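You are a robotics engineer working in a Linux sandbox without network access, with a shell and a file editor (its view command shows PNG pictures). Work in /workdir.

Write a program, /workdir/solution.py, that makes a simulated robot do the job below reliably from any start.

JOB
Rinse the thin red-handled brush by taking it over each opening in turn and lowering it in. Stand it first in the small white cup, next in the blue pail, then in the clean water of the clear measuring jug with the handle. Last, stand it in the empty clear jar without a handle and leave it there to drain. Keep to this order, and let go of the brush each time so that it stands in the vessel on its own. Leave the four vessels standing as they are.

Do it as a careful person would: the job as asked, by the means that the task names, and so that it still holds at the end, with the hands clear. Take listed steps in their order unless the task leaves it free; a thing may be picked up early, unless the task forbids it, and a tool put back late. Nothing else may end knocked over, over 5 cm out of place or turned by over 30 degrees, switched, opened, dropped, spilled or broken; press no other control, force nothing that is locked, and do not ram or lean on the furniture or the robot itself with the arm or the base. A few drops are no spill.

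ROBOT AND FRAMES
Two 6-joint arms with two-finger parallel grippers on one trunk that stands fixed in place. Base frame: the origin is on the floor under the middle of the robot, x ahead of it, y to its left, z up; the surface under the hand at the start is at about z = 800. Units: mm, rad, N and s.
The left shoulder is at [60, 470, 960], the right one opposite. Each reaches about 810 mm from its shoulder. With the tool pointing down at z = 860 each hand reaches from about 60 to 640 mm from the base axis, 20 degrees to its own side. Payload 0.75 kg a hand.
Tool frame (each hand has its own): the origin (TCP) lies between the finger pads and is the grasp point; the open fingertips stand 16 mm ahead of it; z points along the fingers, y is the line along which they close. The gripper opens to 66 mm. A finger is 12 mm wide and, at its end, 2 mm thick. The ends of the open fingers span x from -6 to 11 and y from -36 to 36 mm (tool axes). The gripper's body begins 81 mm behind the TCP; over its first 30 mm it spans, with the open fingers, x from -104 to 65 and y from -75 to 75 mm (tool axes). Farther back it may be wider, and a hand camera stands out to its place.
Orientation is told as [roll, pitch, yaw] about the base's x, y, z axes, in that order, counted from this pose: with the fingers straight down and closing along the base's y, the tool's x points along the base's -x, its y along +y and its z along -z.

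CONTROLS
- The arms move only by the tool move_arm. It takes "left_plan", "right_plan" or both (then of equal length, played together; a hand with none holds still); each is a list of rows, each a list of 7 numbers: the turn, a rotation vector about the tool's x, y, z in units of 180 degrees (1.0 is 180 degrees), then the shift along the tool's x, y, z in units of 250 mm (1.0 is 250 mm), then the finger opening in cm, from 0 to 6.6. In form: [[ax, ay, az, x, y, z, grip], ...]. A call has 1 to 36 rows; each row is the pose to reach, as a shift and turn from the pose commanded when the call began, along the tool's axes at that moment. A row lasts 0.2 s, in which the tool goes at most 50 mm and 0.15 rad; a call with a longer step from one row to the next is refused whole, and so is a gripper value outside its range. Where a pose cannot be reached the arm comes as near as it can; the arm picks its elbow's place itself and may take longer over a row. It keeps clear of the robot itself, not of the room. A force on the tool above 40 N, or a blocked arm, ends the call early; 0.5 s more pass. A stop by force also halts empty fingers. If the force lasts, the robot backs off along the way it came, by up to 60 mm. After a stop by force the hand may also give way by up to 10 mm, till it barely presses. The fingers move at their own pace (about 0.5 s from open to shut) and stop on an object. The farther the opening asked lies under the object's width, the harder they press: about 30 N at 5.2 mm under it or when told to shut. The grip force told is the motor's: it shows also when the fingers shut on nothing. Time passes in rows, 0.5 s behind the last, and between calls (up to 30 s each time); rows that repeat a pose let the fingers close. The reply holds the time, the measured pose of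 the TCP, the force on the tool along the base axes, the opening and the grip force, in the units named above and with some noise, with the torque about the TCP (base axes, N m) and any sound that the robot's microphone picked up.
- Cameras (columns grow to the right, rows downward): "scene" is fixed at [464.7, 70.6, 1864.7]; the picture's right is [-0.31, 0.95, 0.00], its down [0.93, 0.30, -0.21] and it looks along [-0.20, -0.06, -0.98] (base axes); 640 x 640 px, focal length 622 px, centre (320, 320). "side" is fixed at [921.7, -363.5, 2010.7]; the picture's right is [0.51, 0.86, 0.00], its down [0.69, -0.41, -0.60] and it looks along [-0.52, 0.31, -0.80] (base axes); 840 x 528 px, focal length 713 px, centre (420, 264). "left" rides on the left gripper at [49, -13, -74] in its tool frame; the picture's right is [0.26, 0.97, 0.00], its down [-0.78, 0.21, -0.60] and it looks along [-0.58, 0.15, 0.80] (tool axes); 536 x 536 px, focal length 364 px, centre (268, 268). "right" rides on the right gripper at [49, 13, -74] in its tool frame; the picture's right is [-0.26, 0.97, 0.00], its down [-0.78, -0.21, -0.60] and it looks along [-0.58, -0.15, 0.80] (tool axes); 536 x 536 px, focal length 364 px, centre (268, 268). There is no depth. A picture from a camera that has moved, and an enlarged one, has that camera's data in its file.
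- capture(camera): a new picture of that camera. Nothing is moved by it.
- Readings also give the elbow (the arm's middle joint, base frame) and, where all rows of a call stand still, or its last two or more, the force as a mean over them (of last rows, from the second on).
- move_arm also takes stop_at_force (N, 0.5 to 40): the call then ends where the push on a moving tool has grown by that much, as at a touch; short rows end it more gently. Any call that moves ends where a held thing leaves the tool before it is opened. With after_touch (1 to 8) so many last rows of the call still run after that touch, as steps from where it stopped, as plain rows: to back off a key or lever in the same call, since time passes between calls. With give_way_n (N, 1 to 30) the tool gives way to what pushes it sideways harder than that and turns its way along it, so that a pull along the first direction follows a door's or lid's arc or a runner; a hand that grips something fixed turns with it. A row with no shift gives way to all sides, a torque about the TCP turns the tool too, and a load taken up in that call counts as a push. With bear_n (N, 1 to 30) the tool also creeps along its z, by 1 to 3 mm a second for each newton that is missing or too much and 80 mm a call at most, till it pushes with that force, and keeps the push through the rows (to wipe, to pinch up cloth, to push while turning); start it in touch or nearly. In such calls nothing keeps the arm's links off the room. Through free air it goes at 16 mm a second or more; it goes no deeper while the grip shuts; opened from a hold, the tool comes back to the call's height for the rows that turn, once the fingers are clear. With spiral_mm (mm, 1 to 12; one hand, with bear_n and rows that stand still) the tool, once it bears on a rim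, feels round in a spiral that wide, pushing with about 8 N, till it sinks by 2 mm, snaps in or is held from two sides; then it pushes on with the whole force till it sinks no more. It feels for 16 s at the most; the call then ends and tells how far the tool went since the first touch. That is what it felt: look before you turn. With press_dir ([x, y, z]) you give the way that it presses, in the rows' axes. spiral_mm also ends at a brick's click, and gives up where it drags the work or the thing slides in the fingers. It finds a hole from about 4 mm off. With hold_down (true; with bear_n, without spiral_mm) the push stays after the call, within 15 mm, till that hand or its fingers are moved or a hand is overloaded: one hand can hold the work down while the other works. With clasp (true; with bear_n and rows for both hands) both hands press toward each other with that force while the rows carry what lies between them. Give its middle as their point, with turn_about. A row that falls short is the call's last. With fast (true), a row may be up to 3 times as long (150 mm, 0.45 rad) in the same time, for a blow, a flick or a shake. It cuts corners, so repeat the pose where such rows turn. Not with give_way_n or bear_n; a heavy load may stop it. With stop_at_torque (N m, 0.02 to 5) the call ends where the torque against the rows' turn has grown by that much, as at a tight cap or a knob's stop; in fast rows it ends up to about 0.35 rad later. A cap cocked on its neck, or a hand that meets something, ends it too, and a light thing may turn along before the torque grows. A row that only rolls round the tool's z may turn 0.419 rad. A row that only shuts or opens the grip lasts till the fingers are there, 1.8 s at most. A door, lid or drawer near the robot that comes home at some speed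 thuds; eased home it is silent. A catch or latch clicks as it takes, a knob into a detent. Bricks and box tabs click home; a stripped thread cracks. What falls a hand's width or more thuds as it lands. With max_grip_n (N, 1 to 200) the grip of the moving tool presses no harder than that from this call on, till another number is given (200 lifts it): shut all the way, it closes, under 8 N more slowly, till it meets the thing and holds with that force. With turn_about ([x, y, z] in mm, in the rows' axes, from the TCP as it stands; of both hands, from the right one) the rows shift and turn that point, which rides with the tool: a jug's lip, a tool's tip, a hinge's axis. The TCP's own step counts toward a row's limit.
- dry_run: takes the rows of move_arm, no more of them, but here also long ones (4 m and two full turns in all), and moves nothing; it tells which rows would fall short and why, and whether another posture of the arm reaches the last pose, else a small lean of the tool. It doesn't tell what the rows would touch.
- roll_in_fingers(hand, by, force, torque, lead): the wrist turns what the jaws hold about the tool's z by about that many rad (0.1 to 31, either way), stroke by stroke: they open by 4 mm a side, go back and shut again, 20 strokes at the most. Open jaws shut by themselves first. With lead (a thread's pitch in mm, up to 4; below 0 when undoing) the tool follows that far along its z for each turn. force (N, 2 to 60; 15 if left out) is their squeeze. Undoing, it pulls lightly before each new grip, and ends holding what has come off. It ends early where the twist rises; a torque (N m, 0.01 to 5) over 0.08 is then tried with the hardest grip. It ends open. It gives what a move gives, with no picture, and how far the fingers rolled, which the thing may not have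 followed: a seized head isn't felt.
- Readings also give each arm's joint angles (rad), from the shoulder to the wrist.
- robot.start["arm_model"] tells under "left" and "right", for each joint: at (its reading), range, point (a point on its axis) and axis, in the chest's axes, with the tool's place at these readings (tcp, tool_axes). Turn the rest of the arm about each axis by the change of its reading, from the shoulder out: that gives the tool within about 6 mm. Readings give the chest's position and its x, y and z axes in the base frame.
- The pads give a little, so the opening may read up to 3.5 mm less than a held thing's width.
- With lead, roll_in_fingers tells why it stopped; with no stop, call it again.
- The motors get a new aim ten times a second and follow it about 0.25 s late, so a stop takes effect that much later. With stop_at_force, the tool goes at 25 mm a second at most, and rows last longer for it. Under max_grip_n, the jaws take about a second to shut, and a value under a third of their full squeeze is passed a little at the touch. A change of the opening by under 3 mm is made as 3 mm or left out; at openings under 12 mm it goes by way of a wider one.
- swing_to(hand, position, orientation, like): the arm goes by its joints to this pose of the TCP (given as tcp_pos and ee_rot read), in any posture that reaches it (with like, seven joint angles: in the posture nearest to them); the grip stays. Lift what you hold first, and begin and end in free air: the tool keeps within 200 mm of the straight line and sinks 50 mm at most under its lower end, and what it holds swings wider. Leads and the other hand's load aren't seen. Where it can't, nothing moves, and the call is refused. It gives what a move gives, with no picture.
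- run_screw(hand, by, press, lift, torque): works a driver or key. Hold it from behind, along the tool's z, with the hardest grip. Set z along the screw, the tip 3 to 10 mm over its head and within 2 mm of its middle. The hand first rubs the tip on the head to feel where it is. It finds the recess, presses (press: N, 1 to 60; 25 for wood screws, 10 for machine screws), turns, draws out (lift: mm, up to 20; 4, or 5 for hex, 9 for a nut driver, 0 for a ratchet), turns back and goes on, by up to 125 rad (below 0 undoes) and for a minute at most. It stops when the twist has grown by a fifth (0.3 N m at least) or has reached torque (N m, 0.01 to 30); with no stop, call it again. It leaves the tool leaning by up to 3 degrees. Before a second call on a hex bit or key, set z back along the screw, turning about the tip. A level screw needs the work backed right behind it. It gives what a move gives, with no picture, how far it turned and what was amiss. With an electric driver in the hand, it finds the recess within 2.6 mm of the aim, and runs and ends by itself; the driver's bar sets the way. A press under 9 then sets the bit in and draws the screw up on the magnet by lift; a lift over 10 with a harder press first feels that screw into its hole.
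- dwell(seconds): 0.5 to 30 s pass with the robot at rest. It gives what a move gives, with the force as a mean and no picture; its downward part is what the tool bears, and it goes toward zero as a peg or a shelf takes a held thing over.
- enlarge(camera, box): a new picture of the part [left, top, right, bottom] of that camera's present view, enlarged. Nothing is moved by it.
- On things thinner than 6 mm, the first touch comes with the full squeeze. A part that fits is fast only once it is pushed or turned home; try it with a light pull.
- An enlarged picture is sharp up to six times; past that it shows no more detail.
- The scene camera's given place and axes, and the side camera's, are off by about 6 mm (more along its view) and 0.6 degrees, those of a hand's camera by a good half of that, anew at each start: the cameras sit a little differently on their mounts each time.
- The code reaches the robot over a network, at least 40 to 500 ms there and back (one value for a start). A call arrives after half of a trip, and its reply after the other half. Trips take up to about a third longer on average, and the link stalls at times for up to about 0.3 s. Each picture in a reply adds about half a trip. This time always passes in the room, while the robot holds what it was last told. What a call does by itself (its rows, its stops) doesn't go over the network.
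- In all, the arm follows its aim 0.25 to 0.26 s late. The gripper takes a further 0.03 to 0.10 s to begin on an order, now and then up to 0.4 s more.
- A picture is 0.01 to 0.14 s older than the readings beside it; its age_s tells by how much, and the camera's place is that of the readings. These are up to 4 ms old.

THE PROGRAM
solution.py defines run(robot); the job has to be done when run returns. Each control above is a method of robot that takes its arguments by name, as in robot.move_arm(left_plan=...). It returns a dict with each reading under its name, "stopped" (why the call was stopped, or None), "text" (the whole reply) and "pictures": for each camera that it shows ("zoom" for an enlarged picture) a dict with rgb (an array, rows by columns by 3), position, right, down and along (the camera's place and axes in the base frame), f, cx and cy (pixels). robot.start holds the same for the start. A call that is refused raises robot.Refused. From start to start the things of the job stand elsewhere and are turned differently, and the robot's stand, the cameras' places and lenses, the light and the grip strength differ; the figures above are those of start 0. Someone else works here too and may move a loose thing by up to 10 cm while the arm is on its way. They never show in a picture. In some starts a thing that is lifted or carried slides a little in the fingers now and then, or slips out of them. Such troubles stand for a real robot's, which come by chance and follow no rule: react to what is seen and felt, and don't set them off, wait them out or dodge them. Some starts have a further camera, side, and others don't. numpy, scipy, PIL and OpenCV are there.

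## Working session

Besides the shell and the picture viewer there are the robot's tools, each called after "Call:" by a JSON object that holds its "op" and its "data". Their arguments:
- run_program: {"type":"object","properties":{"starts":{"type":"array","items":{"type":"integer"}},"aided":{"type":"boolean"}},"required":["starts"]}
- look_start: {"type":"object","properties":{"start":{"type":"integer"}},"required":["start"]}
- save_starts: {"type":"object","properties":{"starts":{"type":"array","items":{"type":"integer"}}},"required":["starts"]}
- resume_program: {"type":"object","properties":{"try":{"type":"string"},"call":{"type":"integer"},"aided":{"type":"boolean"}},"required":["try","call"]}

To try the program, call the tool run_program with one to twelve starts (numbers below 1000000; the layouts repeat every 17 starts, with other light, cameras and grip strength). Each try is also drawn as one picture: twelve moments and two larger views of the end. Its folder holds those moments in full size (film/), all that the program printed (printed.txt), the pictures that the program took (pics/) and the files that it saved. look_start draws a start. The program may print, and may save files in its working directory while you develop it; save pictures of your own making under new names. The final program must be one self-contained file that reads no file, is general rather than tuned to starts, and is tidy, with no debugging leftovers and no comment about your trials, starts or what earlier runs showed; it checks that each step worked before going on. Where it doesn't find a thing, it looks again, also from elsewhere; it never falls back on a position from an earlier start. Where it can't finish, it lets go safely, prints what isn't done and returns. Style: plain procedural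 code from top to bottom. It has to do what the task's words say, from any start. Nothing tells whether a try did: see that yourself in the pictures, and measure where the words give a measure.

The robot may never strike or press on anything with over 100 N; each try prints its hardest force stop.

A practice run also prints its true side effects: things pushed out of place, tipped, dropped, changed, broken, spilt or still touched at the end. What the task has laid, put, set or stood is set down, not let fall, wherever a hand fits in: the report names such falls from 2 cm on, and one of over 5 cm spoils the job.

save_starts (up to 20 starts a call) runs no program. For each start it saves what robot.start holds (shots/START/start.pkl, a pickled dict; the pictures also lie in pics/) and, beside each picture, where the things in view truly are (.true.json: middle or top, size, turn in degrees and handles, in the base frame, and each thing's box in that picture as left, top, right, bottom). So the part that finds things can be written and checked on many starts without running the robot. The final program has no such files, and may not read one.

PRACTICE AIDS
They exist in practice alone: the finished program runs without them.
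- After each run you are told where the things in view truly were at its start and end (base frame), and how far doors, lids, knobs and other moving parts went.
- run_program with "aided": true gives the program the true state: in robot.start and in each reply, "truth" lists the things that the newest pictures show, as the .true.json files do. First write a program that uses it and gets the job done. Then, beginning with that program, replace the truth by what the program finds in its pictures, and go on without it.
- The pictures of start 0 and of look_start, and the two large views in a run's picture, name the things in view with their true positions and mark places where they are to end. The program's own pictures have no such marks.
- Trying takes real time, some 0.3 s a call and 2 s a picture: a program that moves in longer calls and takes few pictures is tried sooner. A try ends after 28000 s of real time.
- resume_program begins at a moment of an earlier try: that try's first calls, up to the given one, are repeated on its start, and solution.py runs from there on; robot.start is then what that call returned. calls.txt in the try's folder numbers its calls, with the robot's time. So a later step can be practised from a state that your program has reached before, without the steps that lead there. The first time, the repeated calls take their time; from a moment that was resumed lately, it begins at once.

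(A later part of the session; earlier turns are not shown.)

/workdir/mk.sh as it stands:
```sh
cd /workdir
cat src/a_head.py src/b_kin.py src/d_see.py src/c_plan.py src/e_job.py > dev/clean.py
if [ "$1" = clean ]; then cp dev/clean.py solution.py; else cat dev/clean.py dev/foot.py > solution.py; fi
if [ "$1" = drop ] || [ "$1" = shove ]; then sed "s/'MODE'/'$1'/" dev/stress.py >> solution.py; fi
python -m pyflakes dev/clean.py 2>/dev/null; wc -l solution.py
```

```bash
cd /workdir && sed -n 290,540p src/d_see.py; cat dev/foot.py
```

```text
        brush = brush[0] + moves[4], unit(BRUSH_LENGTH * brush[1] + moves[5] - moves[4])
        support[:, 4] -= [denial(view, places, brush) for view in views]
    return dict(views=views, places=places, brush=brush, support=support, visible=visible, strain=np.sum((A @ x - b) ** 2))


def denial(view, places, brush):
    """How much of the red handle ought to show where the picture is bright and has no red."""
    P = brush[0] + np.linspace(2, HANDLE_LENGTH - 2, 48)[:, None] * brush[1]
    pixel = project(view, P, brush[1])[0]
    clarity = np.clip(np.abs(np.gradient(pixel)) - 0.8, 0, 1)
    return clarity @ (sample(view, view["bare"], pixel) & in_picture(view, pixel) & ~hidden(places, P, view["C"]))


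def grid(*axes):
    return np.stack(np.meshgrid(*axes, indexing="ij"), -1).reshape(-1, len(axes))


def in_batches(function, items):
    return np.concatenate([function(items[i:i + 1000]) for i in range(0, len(items), 1000)])


def register(view, places):
    """Finds how a hand's camera is really turned, from where the vessels show in its picture."""
    P, T, _ = outlines(view["C"], places, None)
    near = np.flatnonzero(in_picture(view, project(view, P, T)[0], 30))
    near = near[::len(near) // 150 + 1]
    span = 2.5 * view["doubt"][3]
    pans, rolls = np.arange(-span, span, 0.008), np.linspace(-0.7 * span, 0.7 * span, 7)
    turns = grid(pans, pans, rolls) @ view["R"].T
    score = in_batches(lambda w: edge_score(dict(view, R=from_rotvec(w) @ view["R"]), "any", P[near], T[near]).sum(1), turns)
    peaks = np.flatnonzero(score == maximum_filter(score.reshape(len(pans), len(pans), -1), 3).ravel())
    starts = [np.zeros(3)] + list(turns[peaks[np.argsort(-score[peaks])[:4]]])
    fits = [adjust([corrected(view, np.r_[0, 0, 0, w])], places, 1.0) for w in starts]
    return max(fits, key=lambda fit: fit["support"].sum() - 1.5 * fit["strain"])["views"][0]


def calibrate_mount(start, hand, picture):
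    """Finds where the camera really sits on the hand, from the tips of the open fingers in two of its pictures."""
    arm, pictures = make_arm(start, hand), (start["pictures"][hand], picture)
    C, R = camera_pose(pictures[0])
    C, R = arm["R"].T @ (C - arm["p"]), arm["R"].T @ R
    t = np.linspace(0.12, 0.88, 12)[:, None]
    corners = FINGER_CORNERS + [0, arm["width"] / 2, 0]
    lines = [(corners[i] * [1, side, 1], corners[j] * [1, side, 1]) for side in (-1, 1) for i, j in ((0, 1), (0, 2), (1, 3))]
    P, T = np.vstack([a + t * (b - a) for a, b in lines]), np.vstack([0 * t + b - a for a, b in lines])
    for span, distance in ((9.0, 200), (1.6, 500)):
        offsets = grid(*[np.linspace(-span, span, 17)] * 3)
        score = sum(edge_score(make_view(shot, C + offsets[:, None], R, distance), "any", P, T).mean(1) for shot in pictures)
        weight = np.exp((score - score.max()) * 40 - (offsets ** 2).sum(1) / 50)
        C = C + weight @ offsets / weight.sum()
    return C, R


def vessel_scores(views, name, spots):
    P, T = vessel_rings(name, VESSELS[name]["outer"] / 4.5)
    return sum(in_batches(lambda xy: edge_score(view, "any", P + np.c_[xy, 0 * xy[:, 0]][:, None], T).mean(1), spots)
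               for view in views)


def find_vessels(views, places):
    """Searches the table for vessels not yet found, and round the others in case they have been moved."""
    finds, places = [], dict(places)
    for name in ORDER:
        spots, now = grid(*(np.arange(low, high, 2.5) for low, high in WORK_AREA)), 0
        if name in places:
            spots = spots[np.linalg.norm(spots - places[name], axis=1) < 120]
            now = vessel_scores(views, name, places[name][None])[0]
        if now < 0.3 + 0.2 * len(views):
            score = vessel_scores(views, name, spots)
            finds += [(score[k], name, spots[k]) for k in np.flatnonzero(score > max(1.25 * now + 0.1, 0.26 + 0.1 * len(views)))]
    settled = {name: xy for name, xy in places.items() if name not in [find[1] for find in finds]}
    for _, name, xy in sorted(finds, key=lambda find: -find[0]):
        if name not in settled and all(np.linalg.norm(xy - settled[other]) > VESSELS[name]["foot"] + VESSELS[other]["foot"]
                                       for other in settled):
            settled[name] = xy
    return {**places, **settled}


def leaning_brush(places, name, azimuth, toe, gap=0.0):
    """Butt and axis of a brush with its bristles past a vessel's middle by toe, and a gap between shaft and rim."""
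    v = VESSELS[name]
    rise, run = TABLE + v["height"] - FLOOR, toe + v["inner"] - gap
    slant = np.hypot(run, rise)
    axis = attitude(azimuth, np.arctan2(run, rise) - np.arcsin(brush_radius(BRUSH_LENGTH - slant) / slant), 0)[..., 2]
    tip = np.r_[places[name], FLOOR] - np.stack([toe * np.cos(azimuth), toe * np.sin(azimuth), 0 * azimuth], -1)
    return tip - BRUSH_LENGTH * axis, axis


def loose_poses(view, places):
    """Butts and axes of the lying brushes, and of the propped ones, that would show as a thin red streak in the picture."""
    count, labels, stats, _ = cv2.connectedComponentsWithStats((view["redness"] > 0.5).astype(np.uint8))
    heights = np.arange(LYING, TABLE + 200, 4)
    poses = [np.zeros((0, 6))]
    for k in np.flatnonzero(stats[1:, 4] > 25) + 1:
        pixels = np.argwhere(labels == k)[:, ::-1] + 0.5
        _, spread, directions = np.linalg.svd(pixels - pixels.mean(0), full_matrices=False)
        if spread[0] < 4 * spread[1]:
            continue
        t = (pixels - pixels.mean(0)) @ directions[0]
        rays = sight_lines(view, (pixels.mean(0) + np.outer([t.min() - 0.5, t.max() + 0.5], directions[0])) @ [1, 1j])
        ends = view["C"] + rays[:, None] * ((heights - view["C"][2]) / rays[:, 2:])[..., None]
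        for a, b in (ends, ends[::-1]):
            i, j = np.nonzero(np.abs(np.linalg.norm(a[:, None] - b, axis=2) - HANDLE_LENGTH) < 2.5)
            flat = unit(b[0] - a[0])
            poses += [np.c_[a[i], unit(b[j] - a[i])], np.r_[a[0], flat], np.r_[b[0] - HANDLE_LENGTH * flat, flat]]
    poses = np.vstack(poses)
    middle = poses[:, :3] + 100 * poses[:, 3:]
    able = ((middle[:, :2] > WORK_AREA[:, 0]) & (middle[:, :2] < WORK_AREA[:, 1])).all(1)
    B = brush_points(poses[:, :3], poses[:, 3:])
    low, high = B[..., 2].min(1), B[..., 2].max(1)
    propped = (low > TABLE - 3) & (high > TABLE + 30) & ((low < TABLE + 12) | (high - low < 45))
    return poses[able & (high < LYING + 1) & (low > LYING - 1)], poses[able & propped & (gap_to_vessels(places, B).min(1) < 10)]


def brush_guesses(world, views):
    """The likeliest pose of the brush for each way it may be: in the hand, in a vessel, lying or propped."""
    families = [np.split(np.vstack(part), 2, axis=1) for part in zip(*(loose_poses(view, world["places"]) for view in views))]
    for name in world["places"]:
        azimuth, toe = grid(np.radians(np.arange(0, 360, 2.0)), VESSELS[name]["corner"] * np.linspace(0.2, 1, 5)).T
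        families.append(leaning_brush(world["places"], name, azimuth, toe))
    for arm in world["arms"].values():
        if arm["held"] is not None:
            pivot, slide = grid(np.arange(-0.8, 0.8, 0.025), np.arange(-21, 46, 3.0)).T
            pads = np.array([FINGER_X, 0, 10])
            axes = turn(1, pivot) @ arm["held"][1]
            butts = pads + turn(1, pivot) @ (arm["held"][0] - pads) + slide[:, None] * axes
            p, R = true_pose(arm)
            families = [(p + butts @ R.T, axes @ R.T)]
    guesses = []
    for butts, axes in families:
        if len(butts):
            score = sum(edge_score(view, "red", *brush_outline(view["C"], butts, axes, 12)[:2]).mean(1) for view in views)
            guesses.append((score.max(), butts[score.argmax()], axes[score.argmax()]))
    best = max([score for score, _, _ in guesses], default=0)
    guesses = [(butt, axis) for score, butt, axis in guesses if score > max(0.2, 0.6 * best)]
    return guesses + [(butt + HANDLE_LENGTH * axis, -axis) for butt, axis in guesses if is_lying((butt, axis))]


def is_lying(brush):
    return max(brush[0][2], tip_of(brush)[2]) < LYING + 8


def vessel_holding(places, brush):
    """The vessel in which the brush stands with its bristles on the floor, or None."""
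    for name, xy in places.items() if brush is not None else ():
        v, tip, axis = VESSELS[name], tip_of(brush), brush[1]
        if tip[2] < FLOOR + 12 and axis[2] < -0.4:
            halfway_up = tip + v["height"] / 2 * axis / axis[2]
            if np.linalg.norm(halfway_up[:2] - xy) < v["foot"] + 3:
                return name
    return None


def take_view(robot, world, focus, camera, C, R, doubt):
    """A view from a camera believed to be at C, enlarged round the points in focus where that shows more."""
    lens = robot.start["pictures"][camera]
    size = np.array(lens["rgb"].shape[1::-1])
    d = (np.array(focus or [[430, 0, TABLE + 60]]) - C) @ R
    distance = np.linalg.norm(d.mean(0))
    pixels = d[:, :2] / np.maximum(d[:, 2:], 1) * lens["f"] + [lens["cx"], lens["cy"]]
    half = np.ptp(pixels, axis=0).max() / 2 + 150 * lens["f"] / distance
    if focus and half < 0.43 * size.min():
        middle = np.clip((pixels.min(0) + pixels.max(0)) / 2, half, size - half)
        picture = robot.enlarge(camera=camera, box=[int(v) for v in (*middle - half, *middle + half)])["pictures"]["zoom"]
    else:
        picture = robot.capture(camera=camera)["pictures"][camera]
    view = make_view(picture, C, R, distance, world["arms"].values())
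    return dict(view, doubt=np.repeat(doubt, 3), arm=world["arms"].get(camera))


def locate_hands(world, views):
    """Takes the hands' true poses from their cameras, and with them the pose of a brush that is held."""
    for arm, view in zip(world["arms"].values(), views[1:]):
        R = view["R"] @ arm["mount"][1].T
        arm.update(shift=view["C"] - R @ arm["mount"][0] - arm["p"], twist=R @ arm["R"].T)


def expected_brush(world):
    held = [held_brush(arm) for arm in world["arms"].values() if arm["held"] is not None]
    return held[0] if held else world["brush"]


def any_moved(before, places):
    return any(name not in before or np.linalg.norm(xy - before[name]) > NOTABLE_SHIFT for name, xy in places.items())


def look(robot, world, focus=None):
    """Brings vessels, brush and hands up to date from all three cameras. Returns whether all is much as expected."""
    first, before = not world["places"], world["places"]
    reply = robot.dwell(seconds=0.5)
    cameras = [("scene", *world["scene"], (7.0, 0.01) if first else (0.7, 0.0007))]
    for arm in world["arms"].values():
        note_readings(arm, reply)
        change = max(arm["unsure"], min(1, np.abs(arm["q"] - arm["seen_at"]).max() / 0.8))
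        error = tool_error(arm) + min(1, change) * (usual_error(arm) - tool_error(arm))
        arm.update(shift=error[:3], twist=from_rotvec(error[3:]))
        p, R = true_pose(arm)
        doubt = (0.8 + 2.7 * change, 0.003 + 0.02 * change)
        cameras.append((arm["name"], p + R @ arm["mount"][0], R @ arm["mount"][1], doubt))
    views = [take_view(robot, world, focus, *camera) for camera in cameras]
    expected = expected_brush(world)
    steady = [view is views[0] or view["doubt"][3] < 0.006 for view in views]
    places = find_vessels([view for view, still in zip(views, steady) if still], before)
    if not places:
        return False
    views = [view if still else register(view, places) for view, still in zip(views, steady)]
    places = find_vessels(views, places)
    if focus and any_moved(before, places):
        places = find_vessels([take_view(robot, world, None, *cameras[0])] + views[1:], before)
    world["places"] = places
    locate_hands(world, views)
    play = 10.0 if first else 2.0
    guesses = [(expected_brush(world), 6)] * (expected is not None) + [(guess, 0) for guess in brush_guesses(world, views)]
    holding = any(arm["held"] is not None for arm in world["arms"].values())
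    fit, best = None, BRUSH_SUPPORT
    for guess, favour in guesses:
        trial = adjust(views, places, play, guess)
        likely = holding or is_lying(trial["brush"]) or vessel_holding(places, trial["brush"])
        merit = trial["support"][:, 4].sum() - 0.5 * trial["strain"] + favour - (0 if likely else 10)
        if merit > best:
            fit, best = trial, merit
    fit = fit or adjust(views, places, play)
    views, places, brush = fit["views"], fit["places"], fit["brush"]
    world.update(places=places, brush=brush, scene=(views[0]["C"], views[0]["R"]))
    evidence = list(zip(ORDER, fit["support"].sum(0), fit["visible"].sum(0)))
    world["seen"] = [name for name, matched, visible in evidence if matched > max(15, 0.18 * visible)]
    world["gone"] = [name for name, matched, visible in evidence if matched < 0.15 * visible - 3]
    locate_hands(world, views)
    for arm, matched, visible in zip(world["arms"].values(), fit["support"][1:, :4].sum(1), fit["visible"][1:].sum(1)):
        sure = matched > max(40, 0.27 * visible)
        if sure and (arm["unsure"] or np.abs(arm["q"] - arm["seen_at"]).max() > 0.2):
            arm["errors"].append(np.c_[error_map(arm), tool_error(arm)])
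        arm.update(seen_at=arm["q"], unsure=0 if sure else 0.6)
        if arm["held"] is not None and brush is not None:
            p, R = true_pose(arm)
            arm["held"] = (brush[0] - p) @ R, brush[1] @ R
    if brush is None or expected is None or any_moved(before, places):
        return False
    return np.linalg.norm(brush_points(*brush) - brush_points(*expected), axis=1).max() < NOTABLE_SHIFT


def look_closely(robot, world, name=None):
    """A look that takes in the ends of the brush and the named vessel, which must not be gone from its place."""
    brush = expected_brush(world)
    focus = [] if brush is None else [brush[0], tip_of(brush)]
    focus += [np.r_[world["places"][name], TABLE + 50]] if name else []
    return look(robot, world, focus) and name not in world["gone"]


# ======== dev footer
import pickle, time, traceback
np.set_printoptions(precision=1, suppress=True, linewidth=220)
_NM={'mixing cup':'cup','water pail':'pail','measuring jug':'jug','clear water jar':'jar'}
_S=dict(truth={}, clock=0, n=0, calls=0, pics=[], reply=None, fits=[])
_out=open('log.txt','w')
def _p(*a):
    print('%3d %5.1f'%(_S['calls'],_S['clock']),*a,file=_out,flush=True)
def _truexy():
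    o={}
    for t in _S['truth'].values():
        if t['name'] in _NM:
            c=np.array(t['centre'][:2]); a=np.radians(t['yaw'])
            if _NM[t['name']]=='jug':
                d=np.array(t['handles'][0][:2])-c; c=c-15*d/np.linalg.norm(d)
            if _NM[t['name']]=='pail': c=c+2*np.array([np.sin(a),-np.cos(a)])
            o[_NM[t['name']]]=c
    return o
def _truebrush():
    t=_S['truth'].get('red round brush')
    if t:
        a=np.radians(t['yaw']); c=np.array(t['centre']); h=t['foot_top_z'][1]-t['foot_top_z'][0]
        tl=np.arcsin(np.clip(h/210.24,0,1))-0.048 if h>22 else 0.
        ax=np.array([np.cos(a)*np.cos(tl),np.sin(a)*np.cos(tl),-np.sin(tl)])
        return c-105*ax, ax
class _Spy:
    def __init__(s,r): s.r=r; s.start=r.start; s.Refused=r.Refused
    def __getattr__(s,k):
        def f(**kw):
            rep=getattr(s.r,k)(**kw); _S['calls']+=1
            _S['clock']=rep.get('clock',_S['clock'])
            for t in rep.get('truth') or []: _S['truth'][t['name']]=t
            if rep.get('stopped'): _p('STOPPED',k,rep['stopped'],'|',rep['text'][:300].replace('\n',' '))
            if k in('capture','enlarge'): _S['pics']+=list(rep['pictures'].values())
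            else: _S['reply']=rep
            return rep
        return f
_look,_adjust=look,adjust
def adjust(views,*a):
    r=_adjust(views,*a)
    if len(views)>1: _S['fits'].append(r)
    return r
def look(robot,world,focus=None):
    _S.update(pics=[],fits=[],truth={}); t0=time.process_time(); import copy; w0=copy.deepcopy(world)
    ok=_look(robot,world,focus); _S['n']+=1
    pickle.dump(dict(world=w0,focus=focus,reply={k:v for k,v in _S['reply'].items() if k!='pictures'},truth=_S['truth'],pics=[dict(p,rgb=cv2.imencode('.png',p['rgb'])[1]) for p in _S['pics']]),open('look%02d.pkl'%_S['n'],'wb'))
    fit=[f for f in _S['fits'] if f['places'] is world['places']]
    if not fit: _p('LOOK',_S['n'],'nothing'); return ok
    views,places,brush,sup,strain=[fit[0][k] for k in ('views','places','brush','support','strain')]
    msg='LOOK %d %s t%.1f sup %s brush %s others %s strain %d'%(_S['n'],ok,time.process_time()-t0,sup[:,:4].round().astype(int).tolist(),sup[:,4].round().astype(int).tolist(),[int(f['support'][:,4].sum()) for f in _S['fits'] if f is not fit[0]],strain)
    msg+=' vis %s seen %s'%(fit[0]['visible'].sum(1).astype(int),','.join(world['seen'])+' GONE'*len(world['gone'])+','.join(world['gone']))
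    for n in places:
        if n in w0['places'] and np.linalg.norm(places[n]-w0['places'][n])>2.5: msg+=' MOVED %s %s'%(n,places[n]-w0['places'][n])
    for (h,a),v in zip(world['arms'].items(),views[1:]):
        if np.abs(a['q']-w0['arms'][h]['seen_at']).max()>.01: msg+='\n            %s fix %s'%(h,v['fix']*[1,1,1,57,57,57])
        if a['held'] is not None: msg+=' held %s %.0f tipshift %s w %.1f'%(a['held'][0],np.degrees(np.arctan2(a['held'][1][0],a['held'][1][2])),tip_of(a['held'])-tip_of(w0['arms'][h]['held']),a['width'])
    tb,tx=_truebrush(),_truexy()
    if brush is not None:
        msg+='\n            tip %s lean %.0f in %s'%(tip_of(brush),np.degrees(lean_of(brush[1])[1]),vessel_holding(places,brush))
        if tb is not None and tx:
            n=min(tx,key=lambda n:np.linalg.norm(tx[n]-tip_of(tb)[:2])); g=np.r_[places.get(n,tx[n])-tx[n],0]
            msg+=' ERR butt %s tip %s gauge %s truetip %s'%(brush[0]-tb[0]-g,tip_of(brush)-tip_of(tb)-g,g[:2],tip_of(tb)-np.r_[tx[n],800])
    _p(msg)
    tiles=[]
    for pic,v in zip(_S['pics'],views):
        im=np.ascontiguousarray(pic['rgb']).copy(); P,T,sh=outlines(v['C'],places,brush)
        for p,s in zip(project(v,P,T)[0],sh):
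            if abs(p)<2000: cv2.circle(im,(int((p.real-.5)*16),int((p.imag-.5)*16)),14,(0,255,0) if s[4]>0 else (255,255,0),-1,cv2.LINE_AA,4)
        tiles.append(cv2.resize(im,(536,536),interpolation=cv2.INTER_AREA))
    cv2.imwrite('look%02d.jpg'%_S['n'],np.hstack(tiles)[...,::-1])
    return ok
def _wrap(name,show):
    f=globals()[name]
    def g(*a,**k):
        t0=time.process_time(); r=f(*a,**k); m=show(r,*a,**k)
        if m: _p(name,m,'t%.1f'%(time.process_time()-t0) if time.process_time()-t0>1 else '')
        return r
    globals()[name]=g
_wrap('slide_to',lambda r,rb,arm,p,R,*a,**k:'%s err %s %.1f deg F %s'%(r,true_pose(arm)[0]-p,np.degrees(np.linalg.norm(to_rotvec(true_pose(arm)[1].T@R))),np.array(_S['reply'][arm['name']+'_ft_force']).round()))
_wrap('travel',lambda r,rb,w,arm,q:'%s %s q %s err %s margin %.0f'%(arm['name'],r,q,arm['p']-forward(arm,q)[0],_S['margin']))
_wrap('route_margin',lambda r,*a:_S.update(margin=r))
_wrap('set_fingers',lambda r,rb,arm,o:'%s %s %.1f F %s'%(arm['name'],r,arm['width'],np.array(_S['reply'][arm['name']+'_ft_force']).round()) if o==0 else '')
_wrap('plan_pick',lambda r,w,t,o:'%s: %s'%(t,r and '%s station %.0f angle %.0f roll %.0f'%(r[0]['name'],(np.array([3,0,7])-r[1][0])@r[1][1],np.degrees(np.arcsin(r[1][1][0])),np.degrees(r[2]))))
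_wrap('plan_stance',lambda r,w,arm,n,o:'%s: %s'%(n,r if r is None else r*[57.3,1,57.3]))
_wrap('feel_down',lambda r,rb,arm,p,R,*a:'ends %s'%(true_pose(arm)[0]-p))
_wrap('survey',lambda r,*a:str(r))
_wrap('plan_lay_down',lambda r,*a:str(r[0]))
_wrap('transfer',lambda r,rb,w,t:'=========== %s %s'%(t[0],r==t[0] or r))
_run=run
def run(robot):
    try: _run(_Spy(robot))
    except Exception: _p(traceback.format_exc()); raise
```

```bash
cd /workdir && cp -r src dev/src_v8 && sh mk.sh && df -h . | tail -1 && cat dev/brief.py && cat dev/stands.py
```

```text
1280 solution.py
/dev/vda        252G   15G   67G  18% /
import sys,re
def brief(d):
    t=open(d+'/log.txt').read().replace('\n            ',' | ')
    print('#####',d)
    for l in t.split('\n'):
        keep=False
        if 'LOOK' in l:
            m=re.search(r'ERR butt \[(.*?)\] tip \[(.*?)\]',l)
            e=max(abs(float(v)) for g in m.groups() for v in g.split()) if m else 0
            mv=[max(abs(float(v)) for v in g.split()) for g in re.findall(r'MOVED \w+ \[(.*?)\]',l)]
            ts=[max(abs(float(v)) for v in g.split()) for g in re.findall(r'tipshift \[(.*?)\]',l)]
            keep=(' False ' in l and 'LOOK 1 ' not in l) or e>6 or max(mv+[0])>5 or max(ts+[0])>8
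            l=re.sub(r'sup \[\[.*?\]\] ','',l); l=re.sub(r'gauge \[.*?\] ','',l); l=re.sub(r' t\d+\.\d ',' ',l)
            if '-v' not in sys.argv: l=re.sub(r'\| (left|right) fix \[.*?\] ','',l)
        elif 'STOPPED' in l: keep=True; l=l[:130]
        elif 'HARNESS' in l or 'plan_' in l or 'feel_down' in l or 'survey' in l or 'transfer' in l or 'Error' in l: keep=True
        elif 'travel' in l: keep='False' in l or float(l.split('margin')[1].split()[0])<-1
        elif 'slide_to' in l:
            m=re.search(r'err \[(.*?)\]',l); keep=max(abs(float(v)) for v in m.group(1).split())>5
        elif 'set_fingers' in l: keep=not 5<float(l.split()[5])<10
        if keep: print(re.sub(r' +',' ',l).replace('[ ','['))
for d in sys.argv[1:]:
    if d!='-v': brief(d)
# sheet of the raw pictures after each release: one row per run, per vessel the scene zoom and the best hand picture
import sys,re,pickle,cv2,numpy as np
rows=[]
for d in sys.argv[1:]:
    t=open(d+'/log.txt').read().split('\n'); n=0; tiles=[]
    for l in t:
        m=re.search(r'LOOK (\d+)',l)
        if m: n=int(m.group(1))
        m=re.search(r'transfer =+ (\w+) True',l)
        if m:
            D=pickle.load(open(f'{d}/look{n:02d}.pkl','rb'))
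            im=cv2.imdecode(D['pics'][0]['rgb'],1)[...,::-1]
            im=np.ascontiguousarray(cv2.resize(im,(330,330),interpolation=cv2.INTER_AREA))
            cv2.putText(im,d.split('start')[1]+' '+m.group(1),(4,16),0,0.55,(255,0,0),2)
            tiles.append(im)
    tiles+=[np.zeros((330,330,3),np.uint8)]*(5-len(tiles))
    rows.append(np.hstack(tiles[:5]))
cv2.imwrite('/workdir/dev/a.png',np.vstack(rows))
```

Call:
{"op": "run_program", "data": {"starts": [3024,3025,3026,3027,3028,3029,3030,3031,3032,3033,3034,3035]}}

```text
start 3024: the program ran to its end; ended at 476 s after 224 calls; force stops 0; side effects: none; picture: runs/021_start3024/film.png
truly, at the start (base frame, mm): red round brush middle [400.0, -170.0, 805.0], turned 90.0 degrees; mixing cup middle [511.0, -238.0, 836.0], turned 36.0 degrees; water pail middle [521.0, -34.0, 856.0], turned -94.0 degrees; measuring jug middle [558.0, 192.0, 872.0], turned 92.0 degrees; clear water jar middle [368.0, 164.0, 885.0], turned -104.0 degrees; pail's wire loop middle [617.0, -36.0, 898.0], turned to -0.0 degrees (shut 0.0, open 85.0)
truly, at the end (base frame, mm): red round brush middle [361.0, 167.0, 900.0], turned -18.0 degrees; mixing cup middle [510.0, -238.0, 836.0], turned 36.0 degrees; water pail middle [521.0, -34.0, 856.0], turned -94.0 degrees; measuring jug middle [557.0, 192.0, 872.0], turned 92.0 degrees; clear water jar middle [368.0, 164.0, 885.0], turned -104.0 degrees; hair dryer cord middle [484.0, -725.0, 807.0]; dryer switch middle [653.0, -679.0, 855.0], slid to 0.0 (shut 0.0, open 13.0); hair dryer middle [691.0, -670.0, 835.0], turned 0.0 degrees; hair dryer plug middle [370.0, -898.0, 930.0], turned 180.0 degrees
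truly, parts that move: pail's wire loop turns from 0 (shut) to 85 (open) degrees: -0 at the start, -0 to -0 on the way, -0 at the end; dryer switch slides from 0 (shut) to 13 (open) mm: 0 at the start, 0 to 0 on the way, 0 at the end
Done: the brush has stood in the cup, the pail and the jug, and is left in the jar.

start 3025: the program ran to its end; ended at 381 s after 221 calls; force stops 0; side effects: none; picture: runs/021_start3025/film.png
truly, at the start (base frame, mm): red round brush middle [400.0, -120.0, 805.0], turned 90.0 degrees; mixing cup middle [500.0, -95.0, 836.0], turned -70.0 degrees; water pail middle [518.0, 50.0, 856.0], turned 90.0 degrees; measuring jug middle [460.0, 369.0, 872.0], turned 124.0 degrees; clear water jar middle [360.0, 78.0, 885.0], turned -9.0 degrees; pail's wire loop middle [422.0, 45.0, 898.0], turned to -0.0 degrees (shut 0.0, open 85.0); hair dryer cord middle [484.0, -675.0, 807.0]
truly, at the end (base frame, mm): red round brush middle [356.0, 85.0, 900.0], turned -75.0 degrees; mixing cup middle [501.0, -95.0, 836.0], turned -70.0 degrees; water pail middle [518.0, 50.0, 856.0], turned 90.0 degrees; measuring jug middle [460.0, 369.0, 872.0], turned 124.0 degrees; clear water jar middle [360.0, 78.0, 885.0], turned -9.0 degrees; hair dryer cord middle [484.0, -675.0, 807.0]; hair dryer plug middle [370.0, -848.0, 930.0], turned 180.0 degrees; hair dryer middle [691.0, -620.0, 835.0], turned 0.0 degrees
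truly, parts that move: pail's wire loop turns from 0 (shut) to 85 (open) degrees: -0 at the start, -0 to -0 on the way, -0 at the end; dryer switch slides from 0 (shut) to 13 (open) mm: 0 at the start, 0 to 0 on the way, 0 at the end
Done: the brush has stood in the cup, the pail and the jug, and is left in the jar.

start 3026: the program ran to its end; ended at 369 s after 219 calls; force stops 0; side effects: none; picture: runs/021_start3026/film.png
truly, at the start (base frame, mm): red round brush middle [350.0, -220.0, 805.0], turned 90.0 degrees; mixing cup middle [434.0, -233.0, 836.0], turned 59.0 degrees; water pail middle [468.0, -50.0, 856.0], turned 90.0 degrees; measuring jug middle [480.0, 165.0, 872.0], turned 90.0 degrees; clear water jar middle [310.0, 169.0, 885.0], turned 101.0 degrees; pail's wire loop middle [372.0, -55.0, 898.0], turned to -0.0 degrees (shut 0.0, open 85.0)
truly, at the end (base frame, mm): red round brush middle [316.0, 161.0, 900.0], turned 123.0 degrees; mixing cup middle [432.0, -233.0, 836.0], turned 60.0 degrees; water pail middle [468.0, -51.0, 856.0], turned 89.0 degrees; measuring jug middle [480.0, 164.0, 872.0], turned 90.0 degrees; clear water jar middle [310.0, 169.0, 885.0], turned 101.0 degrees; hair dryer middle [641.0, -720.0, 835.0], turned 0.0 degrees; hair dryer cord middle [434.0, -775.0, 807.0]
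truly, parts that move: pail's wire loop turns from 0 (shut) to 85 (open) degrees: -0 at the start, -0 to -0 on the way, -0 at the end
Done: the brush has stood in the cup, the pail and the jug, and is left in the jar.

start 3027: the program ran to its end; ended at 396 s after 223 calls; force stops 0; side effects: none; picture: runs/021_start3027/film.png
truly, at the start (base frame, mm): red round brush middle [300.0, -120.0, 805.0], turned 90.0 degrees; mixing cup middle [434.0, -262.0, 836.0], turned 173.0 degrees; water pail middle [418.0, 50.0, 856.0], turned 90.0 degrees; measuring jug middle [419.0, 304.0, 872.0], turned 111.0 degrees; clear water jar middle [259.0, 243.0, 885.0], turned -5.0 degrees; pail's wire loop middle [322.0, 45.0, 898.0], turned to -0.0 degrees (shut 0.0, open 85.0)
truly, at the end (base frame, mm): red round brush middle [262.0, 234.0, 900.0], turned 95.0 degrees; mixing cup middle [433.0, -262.0, 836.0], turned 174.0 degrees; water pail middle [418.0, 50.0, 856.0], turned 90.0 degrees; measuring jug middle [419.0, 304.0, 872.0], turned 111.0 degrees; clear water jar middle [259.0, 243.0, 885.0], turned -5.0 degrees; dryer switch middle [553.0, -629.0, 855.0], slid to 0.0 (shut 0.0, open 13.0); hair dryer middle [591.0, -620.0, 835.0], turned 0.0 degrees; hair dryer cord middle [384.0, -675.0, 807.0]; hair dryer plug middle [270.0, -848.0, 930.0], turned 180.0 degrees
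truly, parts that move: pail's wire loop turns from 0 (shut) to 85 (open) degrees: -0 at the start, -0 to -0 on the way, -0 at the end; dryer switch slides from 0 (shut) to 13 (open) mm: 0 at the start, 0 to 0 on the way, 0 at the end
Done: the brush has stood in the cup, the pail and the jug, and is left in the jar.

start 3028: the program ran to its end; ended at 461 s after 218 calls; force stops 0; side effects: none; picture: runs/021_start3028/film.png
truly, at the start (base frame, mm): red round brush middle [300.0, -220.0, 805.0], turned 90.0 degrees; mixing cup middle [396.0, -194.0, 836.0], turned 16.0 degrees; water pail middle [409.0, -36.0, 856.0], turned -179.0 degrees; measuring jug middle [430.0, 165.0, 872.0], turned 90.0 degrees; clear water jar middle [275.0, 113.0, 885.0], turned -3.0 degrees; pail's wire loop middle [416.0, -132.0, 898.0], turned to -0.0 degrees (shut 0.0, open 85.0)
truly, at the end (base frame, mm): red round brush middle [276.0, 104.0, 900.0], turned 89.0 degrees; mixing cup middle [394.0, -193.0, 836.0], turned 16.0 degrees; water pail middle [409.0, -35.0, 856.0], turned -180.0 degrees; measuring jug middle [430.0, 165.0, 872.0], turned 90.0 degrees; clear water jar middle [275.0, 113.0, 885.0], turned -3.0 degrees; hair dryer middle [591.0, -720.0, 835.0], turned 0.0 degrees; hair dryer cord middle [385.0, -775.0, 807.0]
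truly, parts that move: pail's wire loop turns from 0 (shut) to 85 (open) degrees: -0 at the start, -0 to -0 on the way, -0 at the end
Done: the brush has stood in the cup, the pail and the jug, and is left in the jar.

start 3029: the program ran to its end; ended at 430 s after 221 calls; force stops 0; side effects: none; picture: runs/021_start3029/film.png
truly, at the start (base frame, mm): red round brush middle [350.0, -170.0, 805.0], turned 90.0 degrees; mixing cup middle [427.0, -288.0, 836.0], turned 154.0 degrees; water pail middle [468.0, 0.0, 856.0], turned 90.0 degrees; measuring jug middle [418.0, 301.0, 872.0], turned -33.0 degrees; clear water jar middle [330.0, 120.0, 885.0], turned 90.0 degrees; pail's wire loop middle [372.0, -5.0, 898.0], turned to -0.0 degrees (shut 0.0, open 85.0)
truly, at the end (base frame, mm): red round brush middle [329.0, 129.0, 899.0], turned -91.0 degrees; mixing cup middle [427.0, -288.0, 836.0], turned 155.0 degrees; water pail middle [468.0, 0.0, 856.0], turned 90.0 degrees; measuring jug middle [418.0, 301.0, 872.0], turned -33.0 degrees; clear water jar middle [330.0, 120.0, 885.0], turned 90.0 degrees; hair dryer middle [641.0, -670.0, 835.0], turned 0.0 degrees; hair dryer cord middle [434.0, -725.0, 807.0]
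truly, parts that move: pail's wire loop turns from 0 (shut) to 85 (open) degrees: -0 at the start, -0 to -0 on the way, -0 at the end; dryer switch slides from 0 (shut) to 13 (open) mm: 0 at the start, 0 to 0 on the way, 0 at the end
Done: the brush has stood in the cup, the pail and the jug, and is left in the jar.

start 3030: the program ran to its end; ended at 433 s after 220 calls; force stops 0; side effects: none; picture: runs/021_start3030/film.png
truly, at the start (base frame, mm): red round brush middle [350.0, -220.0, 805.0], turned 90.0 degrees; mixing cup middle [519.0, -214.0, 836.0], turned -55.0 degrees; water pail middle [468.0, -50.0, 856.0], turned 90.0 degrees; measuring jug middle [449.0, 237.0, 872.0], turned -91.0 degrees; clear water jar middle [306.0, 78.0, 885.0], turned 86.0 degrees; pail's wire loop middle [372.0, -55.0, 898.0], turned to -0.0 degrees (shut 0.0, open 85.0)
truly, at the end (base frame, mm): red round brush middle [302.0, 85.0, 899.0], turned -62.0 degrees; mixing cup middle [515.0, -214.0, 836.0], turned -52.0 degrees; water pail middle [468.0, -50.0, 856.0], turned 90.0 degrees; measuring jug middle [449.0, 238.0, 872.0], turned -90.0 degrees; clear water jar middle [306.0, 78.0, 885.0], turned 86.0 degrees; hair dryer middle [641.0, -720.0, 835.0], turned 0.0 degrees; hair dryer cord middle [434.0, -775.0, 807.0]
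truly, parts that move: pail's wire loop turns from 0 (shut) to 85 (open) degrees: -0 at the start, -0 to -0 on the way, -0 at the end
Done: the brush has stood in the cup, the pail and the jug, and is left in the jar.

start 3031: the program ran to its end; ended at 413 s after 224 calls; force stops 0; side effects: none; picture: runs/021_start3031/film.png
truly, at the start (base frame, mm): red round brush middle [350.0, -170.0, 805.0], turned 90.0 degrees; mixing cup middle [486.0, -231.0, 836.0], turned -20.0 degrees; water pail middle [468.0, 0.0, 856.0], turned 90.0 degrees; measuring jug middle [460.0, 312.0, 872.0], turned 53.0 degrees; clear water jar middle [330.0, 120.0, 885.0], turned 90.0 degrees; pail's wire loop middle [372.0, -5.0, 898.0], turned to -0.0 degrees (shut 0.0, open 85.0)
truly, at the end (base frame, mm): red round brush middle [324.0, 113.0, 900.0], turned 35.0 degrees; mixing cup middle [486.0, -231.0, 836.0], turned -20.0 degrees; water pail middle [468.0, 0.0, 856.0], turned 90.0 degrees; measuring jug middle [460.0, 312.0, 872.0], turned 53.0 degrees; clear water jar middle [330.0, 120.0, 885.0], turned 90.0 degrees; hair dryer middle [641.0, -670.0, 835.0], turned 0.0 degrees; hair dryer cord middle [434.0, -725.0, 807.0]; hair dryer plug middle [320.0, -898.0, 930.0], turned 180.0 degrees
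truly, parts that move: pail's wire loop turns from 0 (shut) to 85 (open) degrees: -0 at the start, -0 to -0 on the way, -0 at the end; dryer switch slides from 0 (shut) to 13 (open) mm: 0 at the start, 0 to 0 on the way, 0 at the end
Done: the brush has stood in the cup, the pail and the jug, and is left in the jar.

start 3032: the program ran to its end; ended at 379 s after 219 calls; force stops 0; side effects: none; picture: runs/021_start3032/film.png
truly, at the start (base frame, mm): red round brush middle [400.0, -170.0, 805.0], turned 90.0 degrees; mixing cup middle [573.0, -299.0, 836.0], turned 108.0 degrees; water pail middle [518.0, 0.0, 856.0], turned 90.0 degrees; measuring jug middle [530.0, 215.0, 872.0], turned 90.0 degrees; clear water jar middle [387.0, 196.0, 885.0], turned -75.0 degrees; pail's wire loop middle [422.0, -5.0, 898.0], turned to -0.0 degrees (shut 0.0, open 85.0)
truly, at the end (base frame, mm): red round brush middle [378.0, 195.0, 900.0], turned 2.0 degrees; mixing cup middle [573.0, -299.0, 836.0], turned 108.0 degrees; water pail middle [518.0, 0.0, 856.0], turned 90.0 degrees; measuring jug middle [529.0, 214.0, 872.0], turned 89.0 degrees; clear water jar middle [387.0, 196.0, 885.0], turned -75.0 degrees; hair dryer cord middle [484.0, -725.0, 807.0]; dryer switch middle [653.0, -679.0, 855.0], slid to 0.0 (shut 0.0, open 13.0); hair dryer middle [691.0, -670.0, 835.0], turned 0.0 degrees
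truly, parts that move: pail's wire loop turns from 0 (shut) to 85 (open) degrees: -0 at the start, -0 to -0 on the way, -0 at the end; dryer switch slides from 0 (shut) to 13 (open) mm: 0 at the start, 0 to 0 on the way, 0 at the end
Done: the brush has stood in the cup, the pail and the jug, and is left in the jar.

start 3033: the program ran to its end; ended at 367 s after 224 calls; force stops 0; side effects: none; picture: runs/021_start3033/film.png
truly, at the start (base frame, mm): red round brush middle [350.0, -170.0, 805.0], turned 90.0 degrees; mixing cup middle [414.0, -176.0, 836.0], turned 87.0 degrees; water pail middle [468.0, 0.0, 856.0], turned 90.0 degrees; measuring jug middle [425.0, 319.0, 872.0], turned -77.0 degrees; clear water jar middle [330.0, 120.0, 885.0], turned 90.0 degrees; pail's wire loop middle [372.0, -5.0, 898.0], turned to -0.0 degrees (shut 0.0, open 85.0)
truly, at the end (base frame, mm): red round brush middle [324.0, 114.0, 899.0], turned 42.0 degrees; mixing cup middle [412.0, -175.0, 836.0], turned 88.0 degrees; water pail middle [468.0, 0.0, 856.0], turned 90.0 degrees; measuring jug middle [425.0, 319.0, 872.0], turned -77.0 degrees; clear water jar middle [330.0, 120.0, 885.0], turned 90.0 degrees; hair dryer middle [641.0, -670.0, 835.0], turned 0.0 degrees; hair dryer cord middle [435.0, -725.0, 807.0]
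truly, parts that move: pail's wire loop turns from 0 (shut) to 85 (open) degrees: -0 at the start, -0 to -0 on the way, -0 at the end
Done: the brush has stood in the cup, the pail and the jug, and is left in the jar.

start 3034: the program ran to its end; ended at 379 s after 221 calls; force stops 0; side effects: none; picture: runs/021_start3034/film.png
truly, at the start (base frame, mm): red round brush middle [350.0, -170.0, 805.0], turned 90.0 degrees; mixing cup middle [442.0, -247.0, 836.0], turned -141.0 degrees; water pail middle [468.0, 0.0, 856.0], turned 90.0 degrees; measuring jug middle [429.0, 281.0, 872.0], turned 170.0 degrees; clear water jar middle [330.0, 120.0, 885.0], turned 90.0 degrees; pail's wire loop middle [372.0, -5.0, 898.0], turned to -0.0 degrees (shut 0.0, open 85.0)
truly, at the end (base frame, mm): red round brush middle [327.0, 111.0, 900.0], turned 72.0 degrees; mixing cup middle [440.0, -247.0, 836.0], turned -139.0 degrees; water pail middle [468.0, 0.0, 856.0], turned 90.0 degrees; measuring jug middle [429.0, 281.0, 872.0], turned 170.0 degrees; clear water jar middle [330.0, 120.0, 885.0], turned 90.0 degrees; hair dryer middle [641.0, -670.0, 835.0], turned 0.0 degrees; hair dryer cord middle [435.0, -725.0, 807.0]
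truly, parts that move: pail's wire loop turns from 0 (shut) to 85 (open) degrees: -0 at the start, -0 to -0 on the way, -0 at the end; dryer switch slides from 0 (shut) to 13 (open) mm: 0 at the start, 0 to 0 on the way, 0 at the end
Done: the brush has stood in the cup, the pail and the jug, and is left in the jar.

start 3035: the program ran to its end; ended at 408 s after 221 calls; force stops 0; side effects: none; picture: runs/021_start3035/film.png
truly, at the start (base frame, mm): red round brush middle [350.0, -120.0, 805.0], turned 90.0 degrees; mixing cup middle [425.0, -185.0, 836.0], turned -128.0 degrees; water pail middle [468.0, 50.0, 856.0], turned 90.0 degrees; measuring jug middle [410.0, 337.0, 872.0], turned 146.0 degrees; clear water jar middle [314.0, 171.0, 885.0], turned 173.0 degrees; pail's wire loop middle [372.0, 45.0, 898.0], turned to -0.0 degrees (shut 0.0, open 85.0); hair dryer cord middle [434.0, -675.0, 807.0]
truly, at the end (base frame, mm): red round brush middle [305.0, 167.0, 900.0], turned 18.0 degrees; mixing cup middle [425.0, -185.0, 836.0], turned -128.0 degrees; water pail middle [468.0, 50.0, 856.0], turned 90.0 degrees; measuring jug middle [410.0, 337.0, 872.0], turned 146.0 degrees; clear water jar middle [314.0, 171.0, 885.0], turned 173.0 degrees; hair dryer cord middle [434.0, -675.0, 807.0]; hair dryer middle [641.0, -620.0, 835.0], turned 0.0 degrees; hair dryer plug middle [320.0, -848.0, 930.0], turned 180.0 degrees
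truly, parts that move: pail's wire loop turns from 0 (shut) to 85 (open) degrees: -0 at the start, -0 to -0 on the way, -0 at the end; dryer switch slides from 0 (shut) to 13 (open) mm: 0 at the start, 0 to 0 on the way, 0 at the end
Done: the brush has stood in the cup, the pail and the jug, and is left in the jar.
```

```bash
cd /workdir && timeout 300 python dev/brief.py runs/021_* | grep -v -E "plan_|survey True|transfer =+ \w+ True" | cut -c1-260; timeout 200 python dev/stands.py runs/021_start302[4-9]; cp dev/a.png dev/b.png; timeout 200 python dev/stands.py runs/021_start303[0-5]
```

```text
##### runs/021_start3024
 32 84.1 feel_down ends [-0.4 -0.3 0.9] 
133 297.9 slide_to True err [0.9 -0.8 6.2] 0.7 deg F [2. -4. 6.] 
##### runs/021_start3025
 31 67.5 feel_down ends [-0.6 -0.1 0.3] 
 86 163.2 slide_to True err [0.8 -0.1 -6.7] 0.4 deg F [1. -1. -9.] 
##### runs/021_start3026
 31 69.1 feel_down ends [2.1 1.1 2.8] 
##### runs/021_start3027
 33 73.7 slide_to True err [-0.7 1. 5.4] 0.3 deg F [1. -1. 20.] 
 34 75.3 feel_down ends [-2. 0.5 -0.4] 
192 347.3 LOOK 29 False brush [14, 46, 23] others [69] strain 2 vis [198 404 240] seen cup,pail,jug,jar held [-5.1 0. -0.9] 41 tipshift [19.6 1.9 -4. ] w 5.5 | tip [432.1 316.6 985.1] lean 36 in None
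##### runs/021_start3028
 31 83.4 feel_down ends [0.7 0.4 2.2] 
178 384.4 slide_to True err [2.9 -3.9 6.4] 1.1 deg F [-10. 11. -1.] 
##### runs/021_start3029
 32 78.6 slide_to True err [0.5 0.9 5.5] 0.6 deg F [2. -2. 17.] 
 33 80.3 feel_down ends [-0.4 1.3 0.1] 
127 268.6 slide_to True err [-1.7 -0.3 -8. ] 0.9 deg F [-15. 16. -5.] 
134 279.6 slide_to True err [-0.4 -0.7 9.6] 0.8 deg F [-2. 1. 4.] 
##### runs/021_start3030
 31 77.7 feel_down ends [0.8 -1.4 2.6] 
##### runs/021_start3031
 32 76.2 slide_to True err [1.2 -0.2 5.7] 0.5 deg F [-0. -2. 18.] 
 33 77.9 feel_down ends [0.8 -1.1 4.2] 
139 273.9 slide_to True err [-2.7 0.8 -6.4] 0.9 deg F [1. 0. -9.] 
150 294.8 slide_to True err [-1.2 0.7 6.2] 0.7 deg F [21. -7. 10.] 
##### runs/021_start3032
 32 71.5 feel_down ends [3.1 3.1 0.9] 
##### runs/021_start3033
 33 70.2 feel_down ends [-0.6 -0. 2.7] 
137 232.3 set_fingers left True 4.2 F [5. -7. -0.] 
##### runs/021_start3034
 34 74.1 feel_down ends [-2. -0.4 -1. ] 
##### runs/021_start3035
 33 80.7 feel_down ends [0.2 0.1 0.5] 
```

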